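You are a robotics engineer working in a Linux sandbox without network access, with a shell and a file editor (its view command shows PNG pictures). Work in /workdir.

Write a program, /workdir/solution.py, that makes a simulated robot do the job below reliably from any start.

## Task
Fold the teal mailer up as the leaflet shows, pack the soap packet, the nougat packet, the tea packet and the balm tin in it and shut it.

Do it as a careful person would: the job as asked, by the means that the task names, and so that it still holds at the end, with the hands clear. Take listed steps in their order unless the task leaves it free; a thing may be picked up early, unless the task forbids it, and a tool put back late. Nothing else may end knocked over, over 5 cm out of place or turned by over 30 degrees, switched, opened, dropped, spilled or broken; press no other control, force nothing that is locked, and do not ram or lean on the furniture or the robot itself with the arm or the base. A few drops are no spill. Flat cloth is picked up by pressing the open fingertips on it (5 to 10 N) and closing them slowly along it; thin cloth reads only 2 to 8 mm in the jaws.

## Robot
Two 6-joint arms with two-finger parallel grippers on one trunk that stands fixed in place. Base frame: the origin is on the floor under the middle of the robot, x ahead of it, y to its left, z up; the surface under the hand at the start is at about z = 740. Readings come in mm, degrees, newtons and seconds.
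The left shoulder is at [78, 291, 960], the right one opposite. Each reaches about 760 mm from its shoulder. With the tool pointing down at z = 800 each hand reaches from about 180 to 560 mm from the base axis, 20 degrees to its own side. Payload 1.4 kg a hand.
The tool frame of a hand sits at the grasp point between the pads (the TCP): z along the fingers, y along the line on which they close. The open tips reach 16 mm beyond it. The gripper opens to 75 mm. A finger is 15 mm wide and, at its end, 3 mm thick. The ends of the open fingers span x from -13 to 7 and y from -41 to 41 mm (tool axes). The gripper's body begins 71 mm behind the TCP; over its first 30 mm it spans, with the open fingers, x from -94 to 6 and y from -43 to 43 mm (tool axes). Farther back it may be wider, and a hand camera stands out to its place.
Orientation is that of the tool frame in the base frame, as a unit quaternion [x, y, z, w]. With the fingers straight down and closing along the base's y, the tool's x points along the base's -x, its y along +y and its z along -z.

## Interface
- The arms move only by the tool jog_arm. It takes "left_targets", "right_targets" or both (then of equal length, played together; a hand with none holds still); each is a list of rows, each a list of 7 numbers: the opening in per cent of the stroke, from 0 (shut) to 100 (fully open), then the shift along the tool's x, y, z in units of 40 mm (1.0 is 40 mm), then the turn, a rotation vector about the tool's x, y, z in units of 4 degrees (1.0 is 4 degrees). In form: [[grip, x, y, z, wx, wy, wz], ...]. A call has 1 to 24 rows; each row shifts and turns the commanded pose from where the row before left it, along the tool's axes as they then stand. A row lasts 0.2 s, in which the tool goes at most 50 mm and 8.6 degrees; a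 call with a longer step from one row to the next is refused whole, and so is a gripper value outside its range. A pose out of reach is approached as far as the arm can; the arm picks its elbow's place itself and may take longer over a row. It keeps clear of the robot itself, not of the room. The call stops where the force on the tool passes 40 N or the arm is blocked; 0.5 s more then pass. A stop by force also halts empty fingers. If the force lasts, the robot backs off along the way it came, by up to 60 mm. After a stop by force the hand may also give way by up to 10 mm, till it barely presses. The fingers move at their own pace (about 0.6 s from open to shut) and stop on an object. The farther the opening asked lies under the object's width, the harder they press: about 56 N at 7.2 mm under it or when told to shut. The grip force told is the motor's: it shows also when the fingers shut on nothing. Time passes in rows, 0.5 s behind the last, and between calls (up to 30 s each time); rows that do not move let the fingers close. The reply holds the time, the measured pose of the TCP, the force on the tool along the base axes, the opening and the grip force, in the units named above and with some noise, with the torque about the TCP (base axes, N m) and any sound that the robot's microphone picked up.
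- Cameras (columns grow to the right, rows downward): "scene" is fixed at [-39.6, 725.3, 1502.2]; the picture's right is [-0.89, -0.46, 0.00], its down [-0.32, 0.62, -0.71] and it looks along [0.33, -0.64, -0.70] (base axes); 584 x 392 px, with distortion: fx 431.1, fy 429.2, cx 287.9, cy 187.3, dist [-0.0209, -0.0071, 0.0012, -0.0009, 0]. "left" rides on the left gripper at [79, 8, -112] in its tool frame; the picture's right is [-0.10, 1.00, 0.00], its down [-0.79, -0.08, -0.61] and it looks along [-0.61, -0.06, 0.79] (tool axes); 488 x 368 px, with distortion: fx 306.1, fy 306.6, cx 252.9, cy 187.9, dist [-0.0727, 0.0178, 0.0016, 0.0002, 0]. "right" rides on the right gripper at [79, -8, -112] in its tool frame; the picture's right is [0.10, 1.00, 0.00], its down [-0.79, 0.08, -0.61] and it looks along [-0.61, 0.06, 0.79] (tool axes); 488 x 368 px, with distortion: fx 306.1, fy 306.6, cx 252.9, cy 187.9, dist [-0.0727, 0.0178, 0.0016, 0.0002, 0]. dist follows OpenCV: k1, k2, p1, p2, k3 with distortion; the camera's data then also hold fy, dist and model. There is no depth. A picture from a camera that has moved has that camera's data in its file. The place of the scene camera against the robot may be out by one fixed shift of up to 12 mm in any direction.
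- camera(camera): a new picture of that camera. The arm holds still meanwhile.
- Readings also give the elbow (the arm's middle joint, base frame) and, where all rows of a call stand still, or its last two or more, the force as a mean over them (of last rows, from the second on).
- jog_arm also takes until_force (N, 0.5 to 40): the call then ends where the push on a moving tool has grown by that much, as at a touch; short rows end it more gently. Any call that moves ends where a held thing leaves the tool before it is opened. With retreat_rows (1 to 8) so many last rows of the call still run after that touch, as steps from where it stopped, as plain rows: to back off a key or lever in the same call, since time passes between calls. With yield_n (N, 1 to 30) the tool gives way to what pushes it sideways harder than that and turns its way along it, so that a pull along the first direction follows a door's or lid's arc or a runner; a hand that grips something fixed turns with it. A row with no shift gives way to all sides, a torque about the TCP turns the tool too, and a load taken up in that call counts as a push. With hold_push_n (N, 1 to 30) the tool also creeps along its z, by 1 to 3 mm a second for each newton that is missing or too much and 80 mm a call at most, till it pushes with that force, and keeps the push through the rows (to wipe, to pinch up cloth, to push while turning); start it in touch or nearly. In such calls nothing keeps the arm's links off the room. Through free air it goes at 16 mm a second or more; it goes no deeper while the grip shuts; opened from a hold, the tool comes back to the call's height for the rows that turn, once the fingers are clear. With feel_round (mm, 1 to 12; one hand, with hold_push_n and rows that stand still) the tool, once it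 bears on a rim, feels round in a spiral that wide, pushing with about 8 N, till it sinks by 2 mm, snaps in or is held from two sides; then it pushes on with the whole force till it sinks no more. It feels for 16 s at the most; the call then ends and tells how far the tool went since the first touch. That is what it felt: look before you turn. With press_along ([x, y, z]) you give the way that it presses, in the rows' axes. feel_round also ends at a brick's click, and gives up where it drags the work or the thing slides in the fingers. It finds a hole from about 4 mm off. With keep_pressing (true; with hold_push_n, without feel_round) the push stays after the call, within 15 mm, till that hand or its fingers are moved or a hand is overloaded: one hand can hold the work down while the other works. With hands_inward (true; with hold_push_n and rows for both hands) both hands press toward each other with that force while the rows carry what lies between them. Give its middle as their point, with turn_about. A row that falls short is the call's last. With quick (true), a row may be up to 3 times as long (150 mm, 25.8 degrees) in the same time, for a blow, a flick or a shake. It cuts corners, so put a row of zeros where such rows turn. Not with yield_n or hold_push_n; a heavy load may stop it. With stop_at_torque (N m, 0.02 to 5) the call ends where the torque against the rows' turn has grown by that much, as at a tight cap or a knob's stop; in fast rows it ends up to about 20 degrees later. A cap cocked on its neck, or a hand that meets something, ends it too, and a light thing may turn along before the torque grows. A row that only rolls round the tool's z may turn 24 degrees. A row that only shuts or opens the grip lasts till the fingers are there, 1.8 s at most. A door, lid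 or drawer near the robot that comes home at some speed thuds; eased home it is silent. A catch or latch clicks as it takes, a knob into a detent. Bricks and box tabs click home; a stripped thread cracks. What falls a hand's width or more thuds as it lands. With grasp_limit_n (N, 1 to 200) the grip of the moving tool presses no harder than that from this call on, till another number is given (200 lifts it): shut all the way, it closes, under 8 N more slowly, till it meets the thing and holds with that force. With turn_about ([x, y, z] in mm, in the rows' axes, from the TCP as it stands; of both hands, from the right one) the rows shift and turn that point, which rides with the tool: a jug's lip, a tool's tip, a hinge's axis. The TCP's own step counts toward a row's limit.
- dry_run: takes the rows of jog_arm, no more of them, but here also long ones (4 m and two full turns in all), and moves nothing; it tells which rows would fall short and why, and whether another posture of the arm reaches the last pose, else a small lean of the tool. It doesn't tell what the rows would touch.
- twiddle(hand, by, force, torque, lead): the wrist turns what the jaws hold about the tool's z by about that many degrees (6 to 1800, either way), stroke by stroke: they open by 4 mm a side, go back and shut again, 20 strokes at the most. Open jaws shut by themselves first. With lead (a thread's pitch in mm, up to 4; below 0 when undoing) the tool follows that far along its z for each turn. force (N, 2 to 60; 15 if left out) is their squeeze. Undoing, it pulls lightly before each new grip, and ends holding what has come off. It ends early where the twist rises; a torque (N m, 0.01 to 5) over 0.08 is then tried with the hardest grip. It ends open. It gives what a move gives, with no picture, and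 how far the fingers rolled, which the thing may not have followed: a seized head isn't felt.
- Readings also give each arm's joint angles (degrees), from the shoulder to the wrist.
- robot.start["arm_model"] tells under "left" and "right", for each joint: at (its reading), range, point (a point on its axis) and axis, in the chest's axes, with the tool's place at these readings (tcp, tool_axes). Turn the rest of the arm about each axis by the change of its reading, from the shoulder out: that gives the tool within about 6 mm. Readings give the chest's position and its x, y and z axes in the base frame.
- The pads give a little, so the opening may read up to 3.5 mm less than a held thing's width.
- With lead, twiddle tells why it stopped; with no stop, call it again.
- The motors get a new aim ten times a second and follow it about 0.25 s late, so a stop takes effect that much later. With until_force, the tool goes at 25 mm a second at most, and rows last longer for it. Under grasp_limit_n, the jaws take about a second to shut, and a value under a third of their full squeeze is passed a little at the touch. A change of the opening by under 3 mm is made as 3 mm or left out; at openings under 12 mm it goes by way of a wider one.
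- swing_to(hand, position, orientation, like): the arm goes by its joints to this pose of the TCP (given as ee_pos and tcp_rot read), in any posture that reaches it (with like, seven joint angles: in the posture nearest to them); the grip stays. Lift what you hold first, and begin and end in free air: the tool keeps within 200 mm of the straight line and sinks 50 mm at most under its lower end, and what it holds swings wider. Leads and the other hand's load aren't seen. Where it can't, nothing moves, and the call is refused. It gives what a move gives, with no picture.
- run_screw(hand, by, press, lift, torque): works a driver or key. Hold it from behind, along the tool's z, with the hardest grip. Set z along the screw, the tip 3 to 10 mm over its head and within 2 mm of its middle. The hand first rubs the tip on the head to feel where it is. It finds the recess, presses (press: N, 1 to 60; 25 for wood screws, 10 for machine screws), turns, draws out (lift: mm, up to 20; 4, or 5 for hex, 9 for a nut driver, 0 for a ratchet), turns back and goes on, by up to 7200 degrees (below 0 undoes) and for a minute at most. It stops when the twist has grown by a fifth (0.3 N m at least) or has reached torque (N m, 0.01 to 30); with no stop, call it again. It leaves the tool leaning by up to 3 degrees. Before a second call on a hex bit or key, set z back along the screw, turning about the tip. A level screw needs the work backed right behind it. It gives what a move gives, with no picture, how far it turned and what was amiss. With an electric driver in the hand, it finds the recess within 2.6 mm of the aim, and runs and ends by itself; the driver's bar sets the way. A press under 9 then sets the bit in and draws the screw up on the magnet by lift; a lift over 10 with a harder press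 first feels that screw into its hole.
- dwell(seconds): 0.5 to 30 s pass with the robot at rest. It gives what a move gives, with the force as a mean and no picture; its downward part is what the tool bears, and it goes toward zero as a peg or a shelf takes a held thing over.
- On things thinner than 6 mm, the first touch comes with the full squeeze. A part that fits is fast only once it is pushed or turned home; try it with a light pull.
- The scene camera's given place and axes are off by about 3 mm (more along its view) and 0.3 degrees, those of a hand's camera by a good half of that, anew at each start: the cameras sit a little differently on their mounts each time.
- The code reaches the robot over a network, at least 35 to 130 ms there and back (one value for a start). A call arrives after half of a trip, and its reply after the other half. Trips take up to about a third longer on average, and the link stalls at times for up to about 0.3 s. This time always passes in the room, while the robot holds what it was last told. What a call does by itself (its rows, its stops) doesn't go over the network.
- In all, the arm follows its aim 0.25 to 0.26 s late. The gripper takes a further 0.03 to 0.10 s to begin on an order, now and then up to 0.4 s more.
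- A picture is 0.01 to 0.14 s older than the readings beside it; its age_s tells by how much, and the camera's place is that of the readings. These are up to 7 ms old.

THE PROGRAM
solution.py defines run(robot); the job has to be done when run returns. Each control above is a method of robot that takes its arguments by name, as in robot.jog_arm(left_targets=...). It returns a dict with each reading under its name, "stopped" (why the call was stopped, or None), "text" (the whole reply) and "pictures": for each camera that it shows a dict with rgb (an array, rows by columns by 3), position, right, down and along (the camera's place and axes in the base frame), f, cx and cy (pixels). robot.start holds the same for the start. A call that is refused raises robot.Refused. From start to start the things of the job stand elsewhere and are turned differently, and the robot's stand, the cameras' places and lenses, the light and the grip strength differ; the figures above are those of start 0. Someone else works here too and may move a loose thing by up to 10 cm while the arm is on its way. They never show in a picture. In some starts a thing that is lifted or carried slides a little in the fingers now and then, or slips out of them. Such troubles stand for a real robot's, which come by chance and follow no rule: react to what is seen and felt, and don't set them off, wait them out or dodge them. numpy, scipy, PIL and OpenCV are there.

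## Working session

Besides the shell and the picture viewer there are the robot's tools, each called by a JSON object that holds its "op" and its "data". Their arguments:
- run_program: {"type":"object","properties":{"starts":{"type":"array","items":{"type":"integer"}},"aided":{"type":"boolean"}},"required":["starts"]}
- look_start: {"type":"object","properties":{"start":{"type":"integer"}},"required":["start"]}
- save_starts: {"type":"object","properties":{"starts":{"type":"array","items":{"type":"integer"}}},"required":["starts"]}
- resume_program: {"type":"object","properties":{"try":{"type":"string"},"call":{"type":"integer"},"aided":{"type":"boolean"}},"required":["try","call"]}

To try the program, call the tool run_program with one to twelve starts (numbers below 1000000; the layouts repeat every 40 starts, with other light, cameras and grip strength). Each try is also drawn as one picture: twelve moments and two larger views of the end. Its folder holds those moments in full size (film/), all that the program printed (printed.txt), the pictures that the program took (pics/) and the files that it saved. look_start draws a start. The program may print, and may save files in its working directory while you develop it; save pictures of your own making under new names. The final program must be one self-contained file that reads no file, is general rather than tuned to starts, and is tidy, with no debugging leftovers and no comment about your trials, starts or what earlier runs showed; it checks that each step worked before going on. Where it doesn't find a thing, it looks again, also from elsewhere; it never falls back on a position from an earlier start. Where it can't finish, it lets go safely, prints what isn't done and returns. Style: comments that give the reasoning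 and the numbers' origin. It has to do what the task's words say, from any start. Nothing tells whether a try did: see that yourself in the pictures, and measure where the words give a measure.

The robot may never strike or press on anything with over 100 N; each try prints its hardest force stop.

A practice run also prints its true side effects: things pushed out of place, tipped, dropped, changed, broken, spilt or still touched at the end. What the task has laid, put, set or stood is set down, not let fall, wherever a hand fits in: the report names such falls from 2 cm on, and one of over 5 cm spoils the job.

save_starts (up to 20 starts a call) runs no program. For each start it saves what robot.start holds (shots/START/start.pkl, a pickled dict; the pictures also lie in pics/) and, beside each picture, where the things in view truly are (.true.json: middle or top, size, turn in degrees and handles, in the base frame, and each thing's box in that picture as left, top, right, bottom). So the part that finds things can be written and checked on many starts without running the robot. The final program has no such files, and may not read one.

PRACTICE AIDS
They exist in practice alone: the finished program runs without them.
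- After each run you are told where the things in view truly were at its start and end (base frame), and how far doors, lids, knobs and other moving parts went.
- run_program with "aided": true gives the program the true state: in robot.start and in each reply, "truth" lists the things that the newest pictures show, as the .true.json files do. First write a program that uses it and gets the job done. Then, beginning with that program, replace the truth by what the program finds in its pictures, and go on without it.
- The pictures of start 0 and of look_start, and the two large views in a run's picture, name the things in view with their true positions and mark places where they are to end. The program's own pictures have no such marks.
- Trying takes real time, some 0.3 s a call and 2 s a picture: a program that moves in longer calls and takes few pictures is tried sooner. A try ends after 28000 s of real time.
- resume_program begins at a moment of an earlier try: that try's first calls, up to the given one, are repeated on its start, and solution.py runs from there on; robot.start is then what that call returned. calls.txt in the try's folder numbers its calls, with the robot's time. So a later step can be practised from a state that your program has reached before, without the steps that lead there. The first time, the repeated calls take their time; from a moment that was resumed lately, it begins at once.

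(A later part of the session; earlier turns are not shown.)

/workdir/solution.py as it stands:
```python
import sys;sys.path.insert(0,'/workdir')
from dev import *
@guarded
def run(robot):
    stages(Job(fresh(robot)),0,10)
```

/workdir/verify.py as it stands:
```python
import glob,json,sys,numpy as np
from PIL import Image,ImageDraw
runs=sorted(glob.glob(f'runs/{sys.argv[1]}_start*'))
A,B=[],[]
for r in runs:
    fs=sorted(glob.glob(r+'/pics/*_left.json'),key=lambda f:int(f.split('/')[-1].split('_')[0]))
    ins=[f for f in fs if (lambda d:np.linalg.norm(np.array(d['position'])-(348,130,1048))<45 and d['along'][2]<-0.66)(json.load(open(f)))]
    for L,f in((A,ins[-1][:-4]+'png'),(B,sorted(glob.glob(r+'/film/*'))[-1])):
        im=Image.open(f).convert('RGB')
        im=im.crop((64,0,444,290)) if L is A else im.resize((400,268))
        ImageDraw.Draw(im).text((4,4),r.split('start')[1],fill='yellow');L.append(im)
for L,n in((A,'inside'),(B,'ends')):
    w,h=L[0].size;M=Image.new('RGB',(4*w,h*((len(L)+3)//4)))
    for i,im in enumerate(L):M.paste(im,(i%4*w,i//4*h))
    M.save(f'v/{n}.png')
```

{"op": "run_program", "data": {"starts": [242,266,267], "aided": true}}

```text
start 242: the program ran to its end; ended at 1271 s after 724 calls; force stops 0; side effects: none; picture: runs/160_start242/film.png
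truly, at the start (base frame, mm): teal mailer middle [465.0, -70.0, 741.0], turned -57.0 degrees; soap packet middle [334.0, 243.0, 751.0], turned -74.0 degrees; teal mailer inside top [468.0, -68.0, 743.0], turned -57.0 degrees; nougat packet middle [462.0, 351.0, 750.0], turned 20.0 degrees; tea packet middle [510.0, -453.0, 751.0], turned -39.0 degrees; balm tin middle [419.0, -382.0, 751.0], turned -88.0 degrees; teal mailer left inner wall middle [360.0, 90.0, 741.0], turned to 0.0 degrees (shut 90.0, open 0.0); teal mailer left wall top middle [377.0, 64.0, 741.0], turned to 0.0 degrees (shut 90.0, open 0.0); teal mailer left front ear middle [329.0, -16.0, 741.0], turned to -0.0 degrees (shut 90.0, open 0.0); teal mailer left outer wall middle [395.0, 37.0, 741.0], turned to -0.0 degrees (shut 90.0, open 0.0); teal mailer front wall middle [394.0, -117.0, 741.0], turned to 0.0 degrees (shut 90.0, open 0.0); teal mailer right front ear middle [460.0, -216.0, 741.0], turned to -0.0 degrees (shut 90.0, open 0.0); teal mailer left back ear middle [470.0, 76.0, 741.0], turned to 0.0 degrees (shut 90.0, open 0.0); teal mailer right outer wall middle [535.0, -177.0, 741.0], turned to -0.0 degrees (shut 90.0, open 0.0); teal mailer right wall top middle [553.0, -204.0, 741.0], turned to 0.0 degrees (shut 90.0, open 0.0); teal mailer left lid wing middle [548.0, 114.0, 741.0], turned to 0.0 degrees (shut 90.0, open 0.0)
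truly, at the end (base frame, mm): teal mailer middle [457.0, -13.0, 741.0], turned -94.0 degrees; soap packet middle [510.0, 455.0, 751.0], turned -70.0 degrees; teal mailer inside top [461.0, -13.0, 743.0], turned -94.0 degrees; nougat packet middle [393.0, 461.0, 750.0], turned 27.0 degrees; tea packet middle [510.0, -453.0, 751.0], turned -39.0 degrees; balm tin middle [368.0, -476.0, 751.0], turned -87.0 degrees; teal mailer right lid wing middle [508.0, -125.0, 855.0], turned to -1.1 degrees (shut 90.0, open 0.0); teal mailer right wall top middle [450.0, -108.0, 799.0], turned to 93.6 degrees (shut 90.0, open 0.0); teal mailer left wall top middle [463.0, 82.0, 800.0], turned to 87.1 degrees (shut 90.0, open 0.0); teal mailer left lid wing middle [522.0, 91.0, 855.0], turned to -0.9 degrees (shut 90.0, open 0.0); teal mailer tuck flap middle [510.0, -16.0, 934.0], turned to 14.9 degrees (shut 90.0, open 0.0); teal mailer right outer wall middle [450.0, -111.0, 771.0], turned to 89.5 degrees (shut 90.0, open 0.0); teal mailer right inner wall middle [451.0, -104.0, 771.0], turned to 85.7 degrees (shut 90.0, open 0.0); teal mailer left outer wall middle [463.0, 85.0, 771.0], turned to 89.5 degrees (shut 90.0, open 0.0); teal mailer left inner wall middle [462.0, 78.0, 771.0], turned to 92.1 degrees (shut 90.0, open 0.0); teal mailer front wall middle [400.0, -9.0, 770.0], turned to 89.4 degrees (shut 90.0, open 0.0)
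truly, parts that move: teal mailer left inner wall turns from 90 (shut) to 0 (open) degrees: 0 at the start, 0 to 108.3 on the way, 92.1 at the end; teal mailer left wall top turns from 90 (shut) to 0 (open) degrees: 0 at the start, -1.3 to 98.3 on the way, 87.1 at the end; teal mailer left front ear turns from 90 (shut) to 0 (open) degrees: -0 at the start, -5.3 to 135.8 on the way, 89.5 at the end; teal mailer left outer wall turns from 90 (shut) to 0 (open) degrees: -0 at the start, -0.1 to 90.4 on the way, 89.5 at the end; teal mailer front wall turns from 90 (shut) to 0 (open) degrees: 0 at the start, -0.1 to 137.3 on the way, 89.4 at the end; teal mailer right front ear turns from 90 (shut) to 0 (open) degrees: -0 at the start, -5.3 to 138.5 on the way, 89.5 at the end; teal mailer left back ear turns from 90 (shut) to 0 (open) degrees: 0 at the start, -7.9 to 162.3 on the way, 89.5 at the end; teal mailer right outer wall turns from 90 (shut) to 0 (open) degrees: -0 at the start, -0.1 to 90.5 on the way, 89.5 at the end

start 266: the program ran to its end; ended at 1235 s after 742 calls; force stops 1, the hardest at 46 N; side effects: none; picture: runs/160_start266/film.png
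truly, at the start (base frame, mm): teal mailer middle [399.0, -145.0, 741.0], turned -57.0 degrees; soap packet middle [557.0, 159.0, 751.0], turned -90.0 degrees; teal mailer inside top [403.0, -143.0, 743.0], turned -57.0 degrees; nougat packet middle [440.0, 154.0, 750.0], turned -125.0 degrees; tea packet middle [298.0, -324.0, 751.0], turned 36.0 degrees; balm tin middle [528.0, -488.0, 751.0], turned -178.0 degrees; teal mailer left inner wall middle [295.0, 15.0, 741.0], turned to 0.0 degrees (shut 90.0, open 0.0); teal mailer left wall top middle [312.0, -11.0, 741.0], turned to 0.0 degrees (shut 90.0, open 0.0); teal mailer front wall middle [328.0, -192.0, 741.0], turned to 0.0 degrees (shut 90.0, open 0.0); teal mailer left outer wall middle [330.0, -38.0, 741.0], turned to -0.0 degrees (shut 90.0, open 0.0); teal mailer right front ear middle [395.0, -291.0, 741.0], turned to -0.0 degrees (shut 90.0, open 0.0); teal mailer left front ear middle [263.0, -91.0, 741.0], turned to -0.0 degrees (shut 90.0, open 0.0); teal mailer left back ear middle [404.0, 1.0, 741.0], turned to 0.0 degrees (shut 90.0, open 0.0); teal mailer right outer wall middle [469.0, -252.0, 741.0], turned to -0.0 degrees (shut 90.0, open 0.0); teal mailer right wall top middle [487.0, -279.0, 741.0], turned to 0.0 degrees (shut 90.0, open 0.0); teal mailer right inner wall middle [504.0, -305.0, 741.0], turned to 0.0 degrees (shut 90.0, open 0.0)
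truly, at the end (base frame, mm): teal mailer middle [453.0, 1.0, 741.0], turned -90.0 degrees; soap packet middle [378.0, 468.0, 751.0], turned -61.0 degrees; teal mailer inside top [457.0, 1.0, 743.0], turned -90.0 degrees; tea packet middle [385.0, -459.0, 751.0], turned 62.0 degrees; balm tin middle [528.0, -488.0, 751.0], turned -178.0 degrees; teal mailer right lid wing middle [511.0, -108.0, 855.0], turned to 0.1 degrees (shut 90.0, open 0.0); teal mailer right wall top middle [453.0, -94.0, 799.0], turned to 93.6 degrees (shut 90.0, open 0.0); teal mailer left lid wing middle [512.0, 109.0, 855.0], turned to -0.5 degrees (shut 90.0, open 0.0); teal mailer left wall top middle [454.0, 96.0, 799.0], turned to 91.5 degrees (shut 90.0, open 0.0); teal mailer tuck flap middle [505.0, 1.0, 934.0], turned to 17.0 degrees (shut 90.0, open 0.0); teal mailer right outer wall middle [453.0, -98.0, 771.0], turned to 89.5 degrees (shut 90.0, open 0.0); teal mailer right inner wall middle [453.0, -91.0, 771.0], turned to 85.7 degrees (shut 90.0, open 0.0); teal mailer left outer wall middle [454.0, 99.0, 771.0], turned to 89.5 degrees (shut 90.0, open 0.0); teal mailer left inner wall middle [454.0, 92.0, 771.0], turned to 87.8 degrees (shut 90.0, open 0.0); teal mailer front wall middle [396.0, 1.0, 770.0], turned to 89.4 degrees (shut 90.0, open 0.0); teal mailer lid middle [511.0, 1.0, 854.0], turned to -0.4 degrees (shut 90.0, open 0.0)
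truly, parts that move: teal mailer left inner wall turns from 90 (shut) to 0 (open) degrees: 0 at the start, -0.1 to 110.6 on the way, 87.8 at the end; teal mailer left wall top turns from 90 (shut) to 0 (open) degrees: 0 at the start, -0.7 to 99.1 on the way, 91.5 at the end; teal mailer front wall turns from 90 (shut) to 0 (open) degrees: 0 at the start, 0 to 143.5 on the way, 89.4 at the end; teal mailer left outer wall turns from 90 (shut) to 0 (open) degrees: -0 at the start, -0 to 90.4 on the way, 89.5 at the end; teal mailer right front ear turns from 90 (shut) to 0 (open) degrees: -0 at the start, -20 to 136.1 on the way, 89.5 at the end; teal mailer left front ear turns from 90 (shut) to 0 (open) degrees: -0 at the start, -20 to 152 on the way, 89.5 at the end; teal mailer left back ear turns from 90 (shut) to 0 (open) degrees: 0 at the start, -1.2 to 164.2 on the way, 89.5 at the end; teal mailer right outer wall turns from 90 (shut) to 0 (open) degrees: -0 at the start, -0 to 90.4 on the way, 89.5 at the end

start 267: the program ran to its end; ended at 1284 s after 734 calls; force stops 0; side effects: none; picture: runs/160_start267/film.png
truly, at the start (base frame, mm): teal mailer middle [317.0, -111.0, 741.0], turned 21.0 degrees; soap packet middle [348.0, 299.0, 751.0], turned 3.0 degrees; teal mailer inside top [315.0, -107.0, 743.0], turned 21.0 degrees; nougat packet middle [473.0, 332.0, 750.0], turned -64.0 degrees; tea packet middle [354.0, -292.0, 751.0], turned 99.0 degrees; balm tin middle [296.0, -400.0, 751.0], turned -46.0 degrees; teal mailer lid middle [257.0, 48.0, 741.0], turned to -0.0 degrees (shut 90.0, open 0.0); teal mailer tuck flap middle [228.0, 123.0, 741.0], turned to -0.0 degrees (shut 90.0, open 0.0); teal mailer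 right lid wing middle [358.0, 87.0, 741.0], turned to 0.0 degrees (shut 90.0, open 0.0); teal mailer back wall middle [286.0, -30.0, 741.0], turned to -0.0 degrees (shut 90.0, open 0.0); teal mailer left front ear middle [234.0, -232.0, 741.0], turned to -0.0 degrees (shut 90.0, open 0.0); teal mailer left lid wing middle [155.0, 10.0, 741.0], turned to 0.0 degrees (shut 90.0, open 0.0); teal mailer front wall middle [347.0, -190.0, 741.0], turned to 0.0 degrees (shut 90.0, open 0.0); teal mailer left outer wall middle [198.0, -156.0, 741.0], turned to -0.0 degrees (shut 90.0, open 0.0); teal mailer left wall top middle [167.0, -167.0, 741.0], turned to -0.0 degrees (shut 90.0, open 0.0); teal mailer right back ear middle [399.0, 11.0, 741.0], turned to 0.0 degrees (shut 90.0, open 0.0)
truly, at the end (base frame, mm): teal mailer middle [446.0, 1.0, 741.0], turned -91.0 degrees; soap packet middle [499.0, 465.0, 751.0], turned -68.0 degrees; teal mailer inside top [450.0, 1.0, 743.0], turned -91.0 degrees; tea packet middle [497.0, -466.0, 751.0], turned 69.0 degrees; balm tin middle [378.0, -467.0, 751.0], turned -45.0 degrees; teal mailer right lid wing middle [503.0, -108.0, 855.0], turned to 0.1 degrees (shut 90.0, open 0.0); teal mailer right wall top middle [444.0, -94.0, 799.0], turned to 93.6 degrees (shut 90.0, open 0.0); teal mailer left lid wing middle [507.0, 108.0, 855.0], turned to -1.2 degrees (shut 90.0, open 0.0); teal mailer left wall top middle [447.0, 96.0, 800.0], turned to 89.5 degrees (shut 90.0, open 0.0); teal mailer tuck flap middle [500.0, 0.0, 934.0], turned to 15.5 degrees (shut 90.0, open 0.0); teal mailer right outer wall middle [444.0, -97.0, 771.0], turned to 89.5 degrees (shut 90.0, open 0.0); teal mailer right inner wall middle [444.0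, -90.0, 771.0], turned to 85.7 degrees (shut 90.0, open 0.0); teal mailer left outer wall middle [448.0, 100.0, 771.0], turned to 89.5 degrees (shut 90.0, open 0.0); teal mailer left inner wall middle [447.0, 93.0, 771.0], turned to 89.8 degrees (shut 90.0, open 0.0); teal mailer lid middle [505.0, 0.0, 854.0], turned to -1.3 degrees (shut 90.0, open 0.0); teal mailer front wall middle [389.0, 2.0, 770.0], turned to 89.4 degrees (shut 90.0, open 0.0)
truly, parts that move: teal mailer lid turns from 90 (shut) to 0 (open) degrees: -0 at the start, -1.3 to 12.7 on the way, -1.3 at the end; teal mailer tuck flap turns from 90 (shut) to 0 (open) degrees: -0 at the start, -0.1 to 48 on the way, 15.5 at the end; teal mailer right lid wing turns from 90 (shut) to 0 (open) degrees: 0 at the start, 0 to 0.2 on the way, 0.1 at the end; teal mailer back wall turns from 90 (shut) to 0 (open) degrees: -0 at the start, -0 to 137.3 on the way, 89.4 at the end; teal mailer left front ear turns from 90 (shut) to 0 (open) degrees: -0 at the start, -14.8 to 155.4 on the way, 89.5 at the end; teal mailer left lid wing turns from 90 (shut) to 0 (open) degrees: 0 at the start, -1.3 to 0.3 on the way, -1.2 at the end; teal mailer front wall turns from 90 (shut) to 0 (open) degrees: 0 at the start, 0 to 141.9 on the way, 89.4 at the end; teal mailer left outer wall turns from 90 (shut) to 0 (open) degrees: -0 at the start, -0.1 to 90.5 on the way, 89.5 at the end
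```

```bash
cd /workdir && cp bak/solution_159.py solution.py && cmp solution.py runs/159_start242/solution.py && echo "restored: identical to the program run in batch 159" && python -c "compile(open('solution.py').read(),'s','exec')" && sed -i "s/^    for L,f in((A,ins/    if not ins: continue\n    for L,f in((A,ins/" verify.py && python verify.py 159; grep -H . runs/159_start*/printed.txt | cut -c1-110; grep -B3 -A2 "stopped" runs/160_start266/log.txt | cut -c1-200 | tail -14
```

```text
restored: identical to the program run in batch 159
runs/159_start240/printed.txt:The mailer is folded, packed and shut.
runs/159_start241/printed.txt:The mailer is folded, packed and shut.
runs/159_start242/printed.txt:Stopped because the left side wall won't lock. Not done: lock the inner walls, p
runs/159_start243/printed.txt:The mailer is folded, packed and shut.
runs/159_start244/printed.txt:The mailer is folded, packed and shut.
runs/159_start261/printed.txt:The mailer is folded, packed and shut.
runs/159_start266/printed.txt:The mailer is folded, packed and shut.
runs/159_start267/printed.txt:The mailer is folded, packed and shut.
runs/159_start268/printed.txt:The mailer is folded, packed and shut.
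runs/159_start269/printed.txt:The mailer is folded, packed and shut.
runs/159_start270/printed.txt:The mailer is folded, packed and shut.
runs/159_start278/printed.txt:The mailer is folded, packed and shut.
--
  short 4.0 | #242 
  short 1.3 | #243 
prise [ 45.  -56.4] (0, 8) caught 69.5 8.8 | #244 
   #245 stopped: stopped in row 19 (right hand): the held thing left the tool; the commanded pose is now the measured one
  kept 48.0 0.1 | #248 F=20 y=-68
  off | #250 
--
== ck 9 at call 558 t=867
pin [13.3 -5.7  0.2] [ 0.4 -0.1 18. ] | #561 
rails [-89.2  -2.3  53.6] | #564 F=78 lo=11 lt=4 li=35
   #565 stopped: stopped in row 3 (left hand): the held thing left the tool; the commanded pose is now the measured one
square [-94.2  -2.4  46. ] | #568 F=92 B=84 lfe=75 rfe=87 lbe=69 rbe=75 lo=4 lt=-1 li=18
eased [-93.8  -2.2  47.4] | #569 F=89 B=82 rfe=83 rbe=73 lo=14
```

View /workdir/v/inside.png

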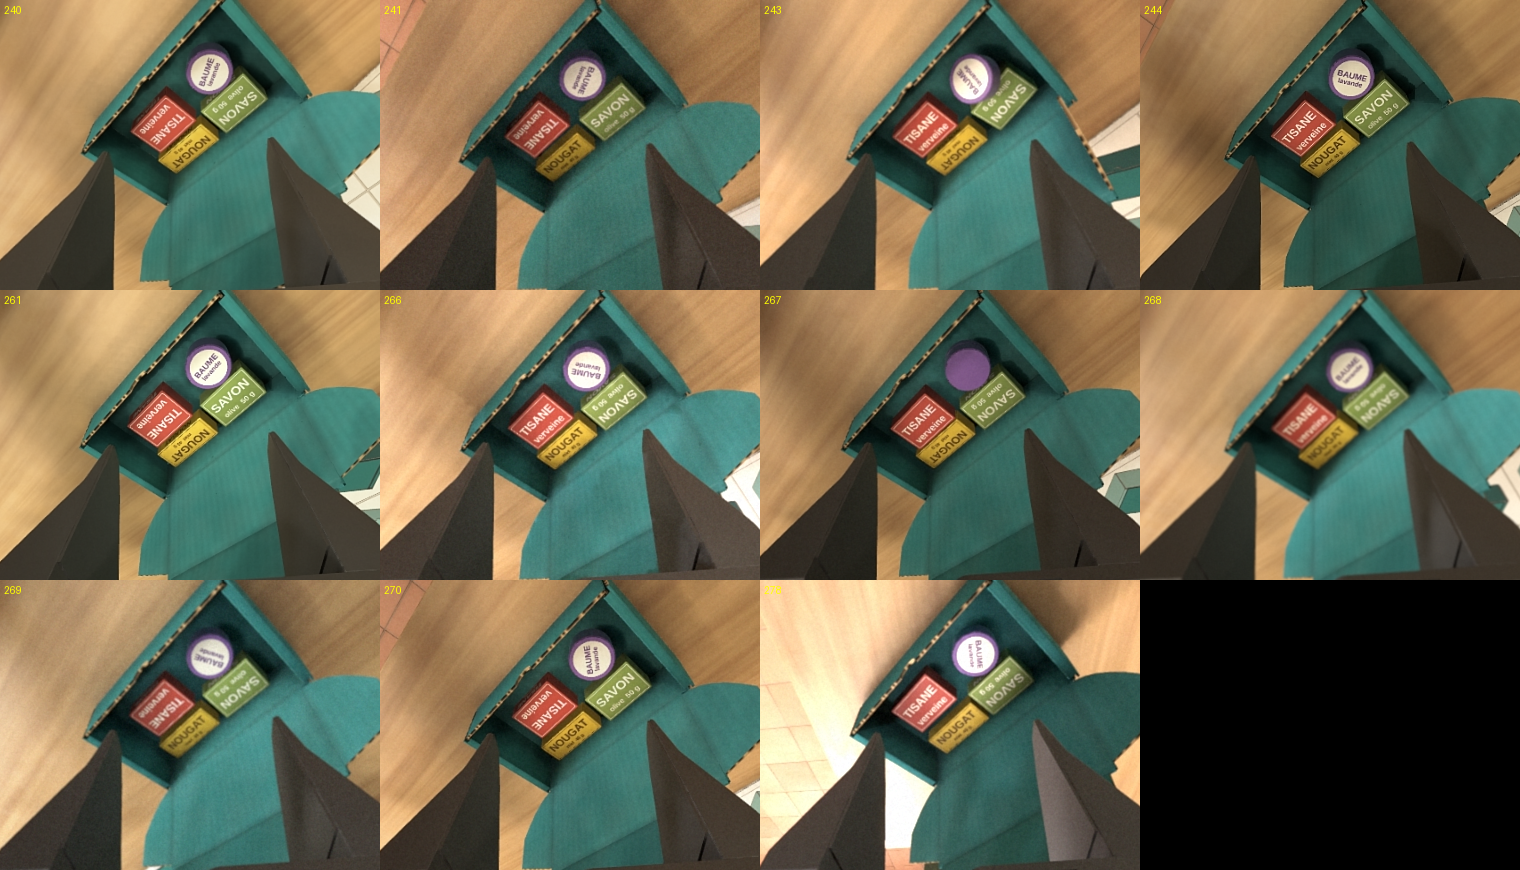

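View /workdir/v/ends.png

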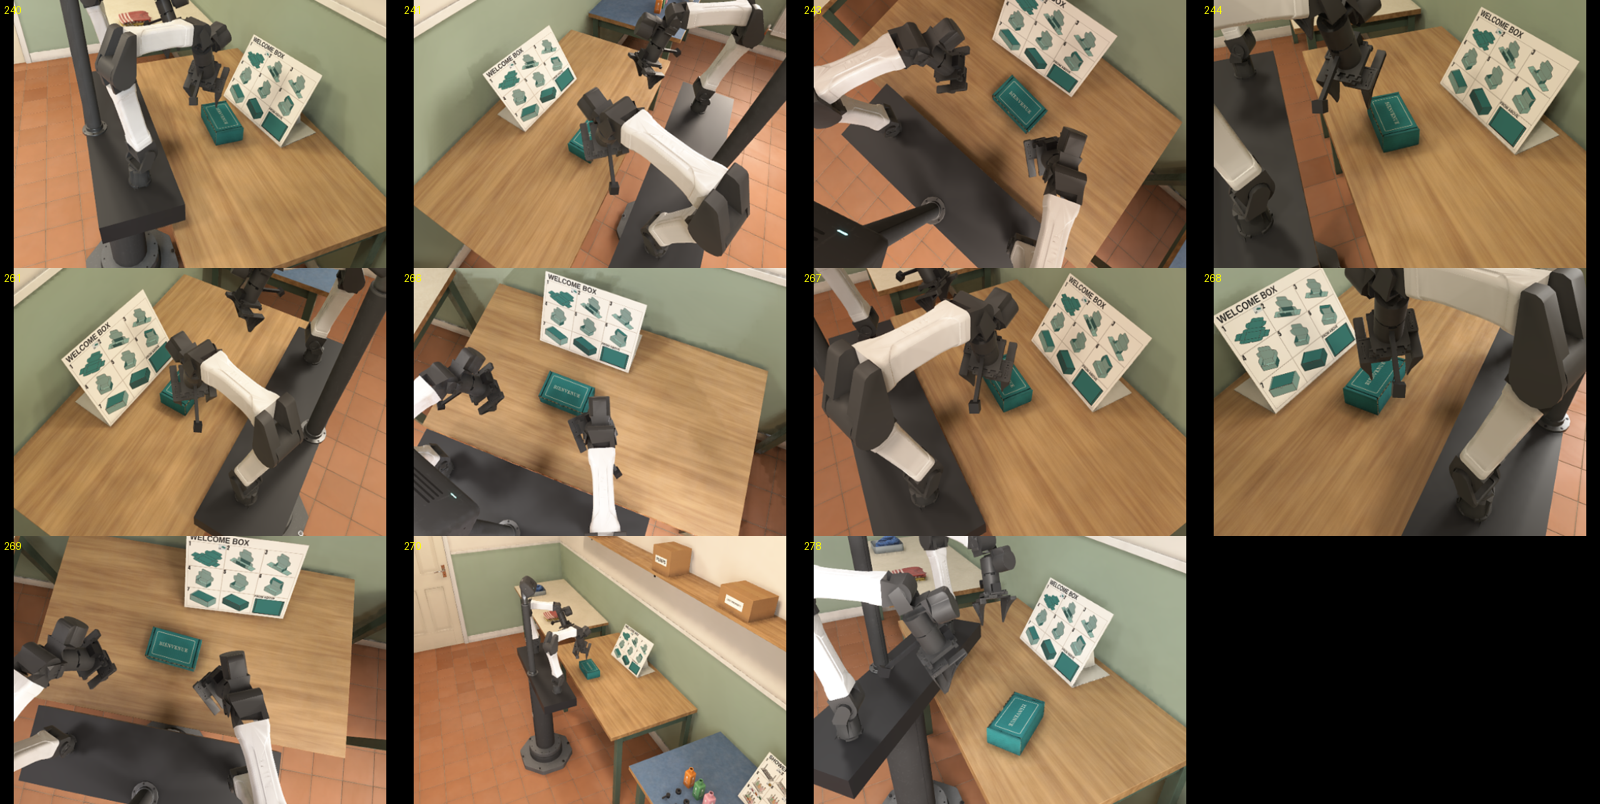

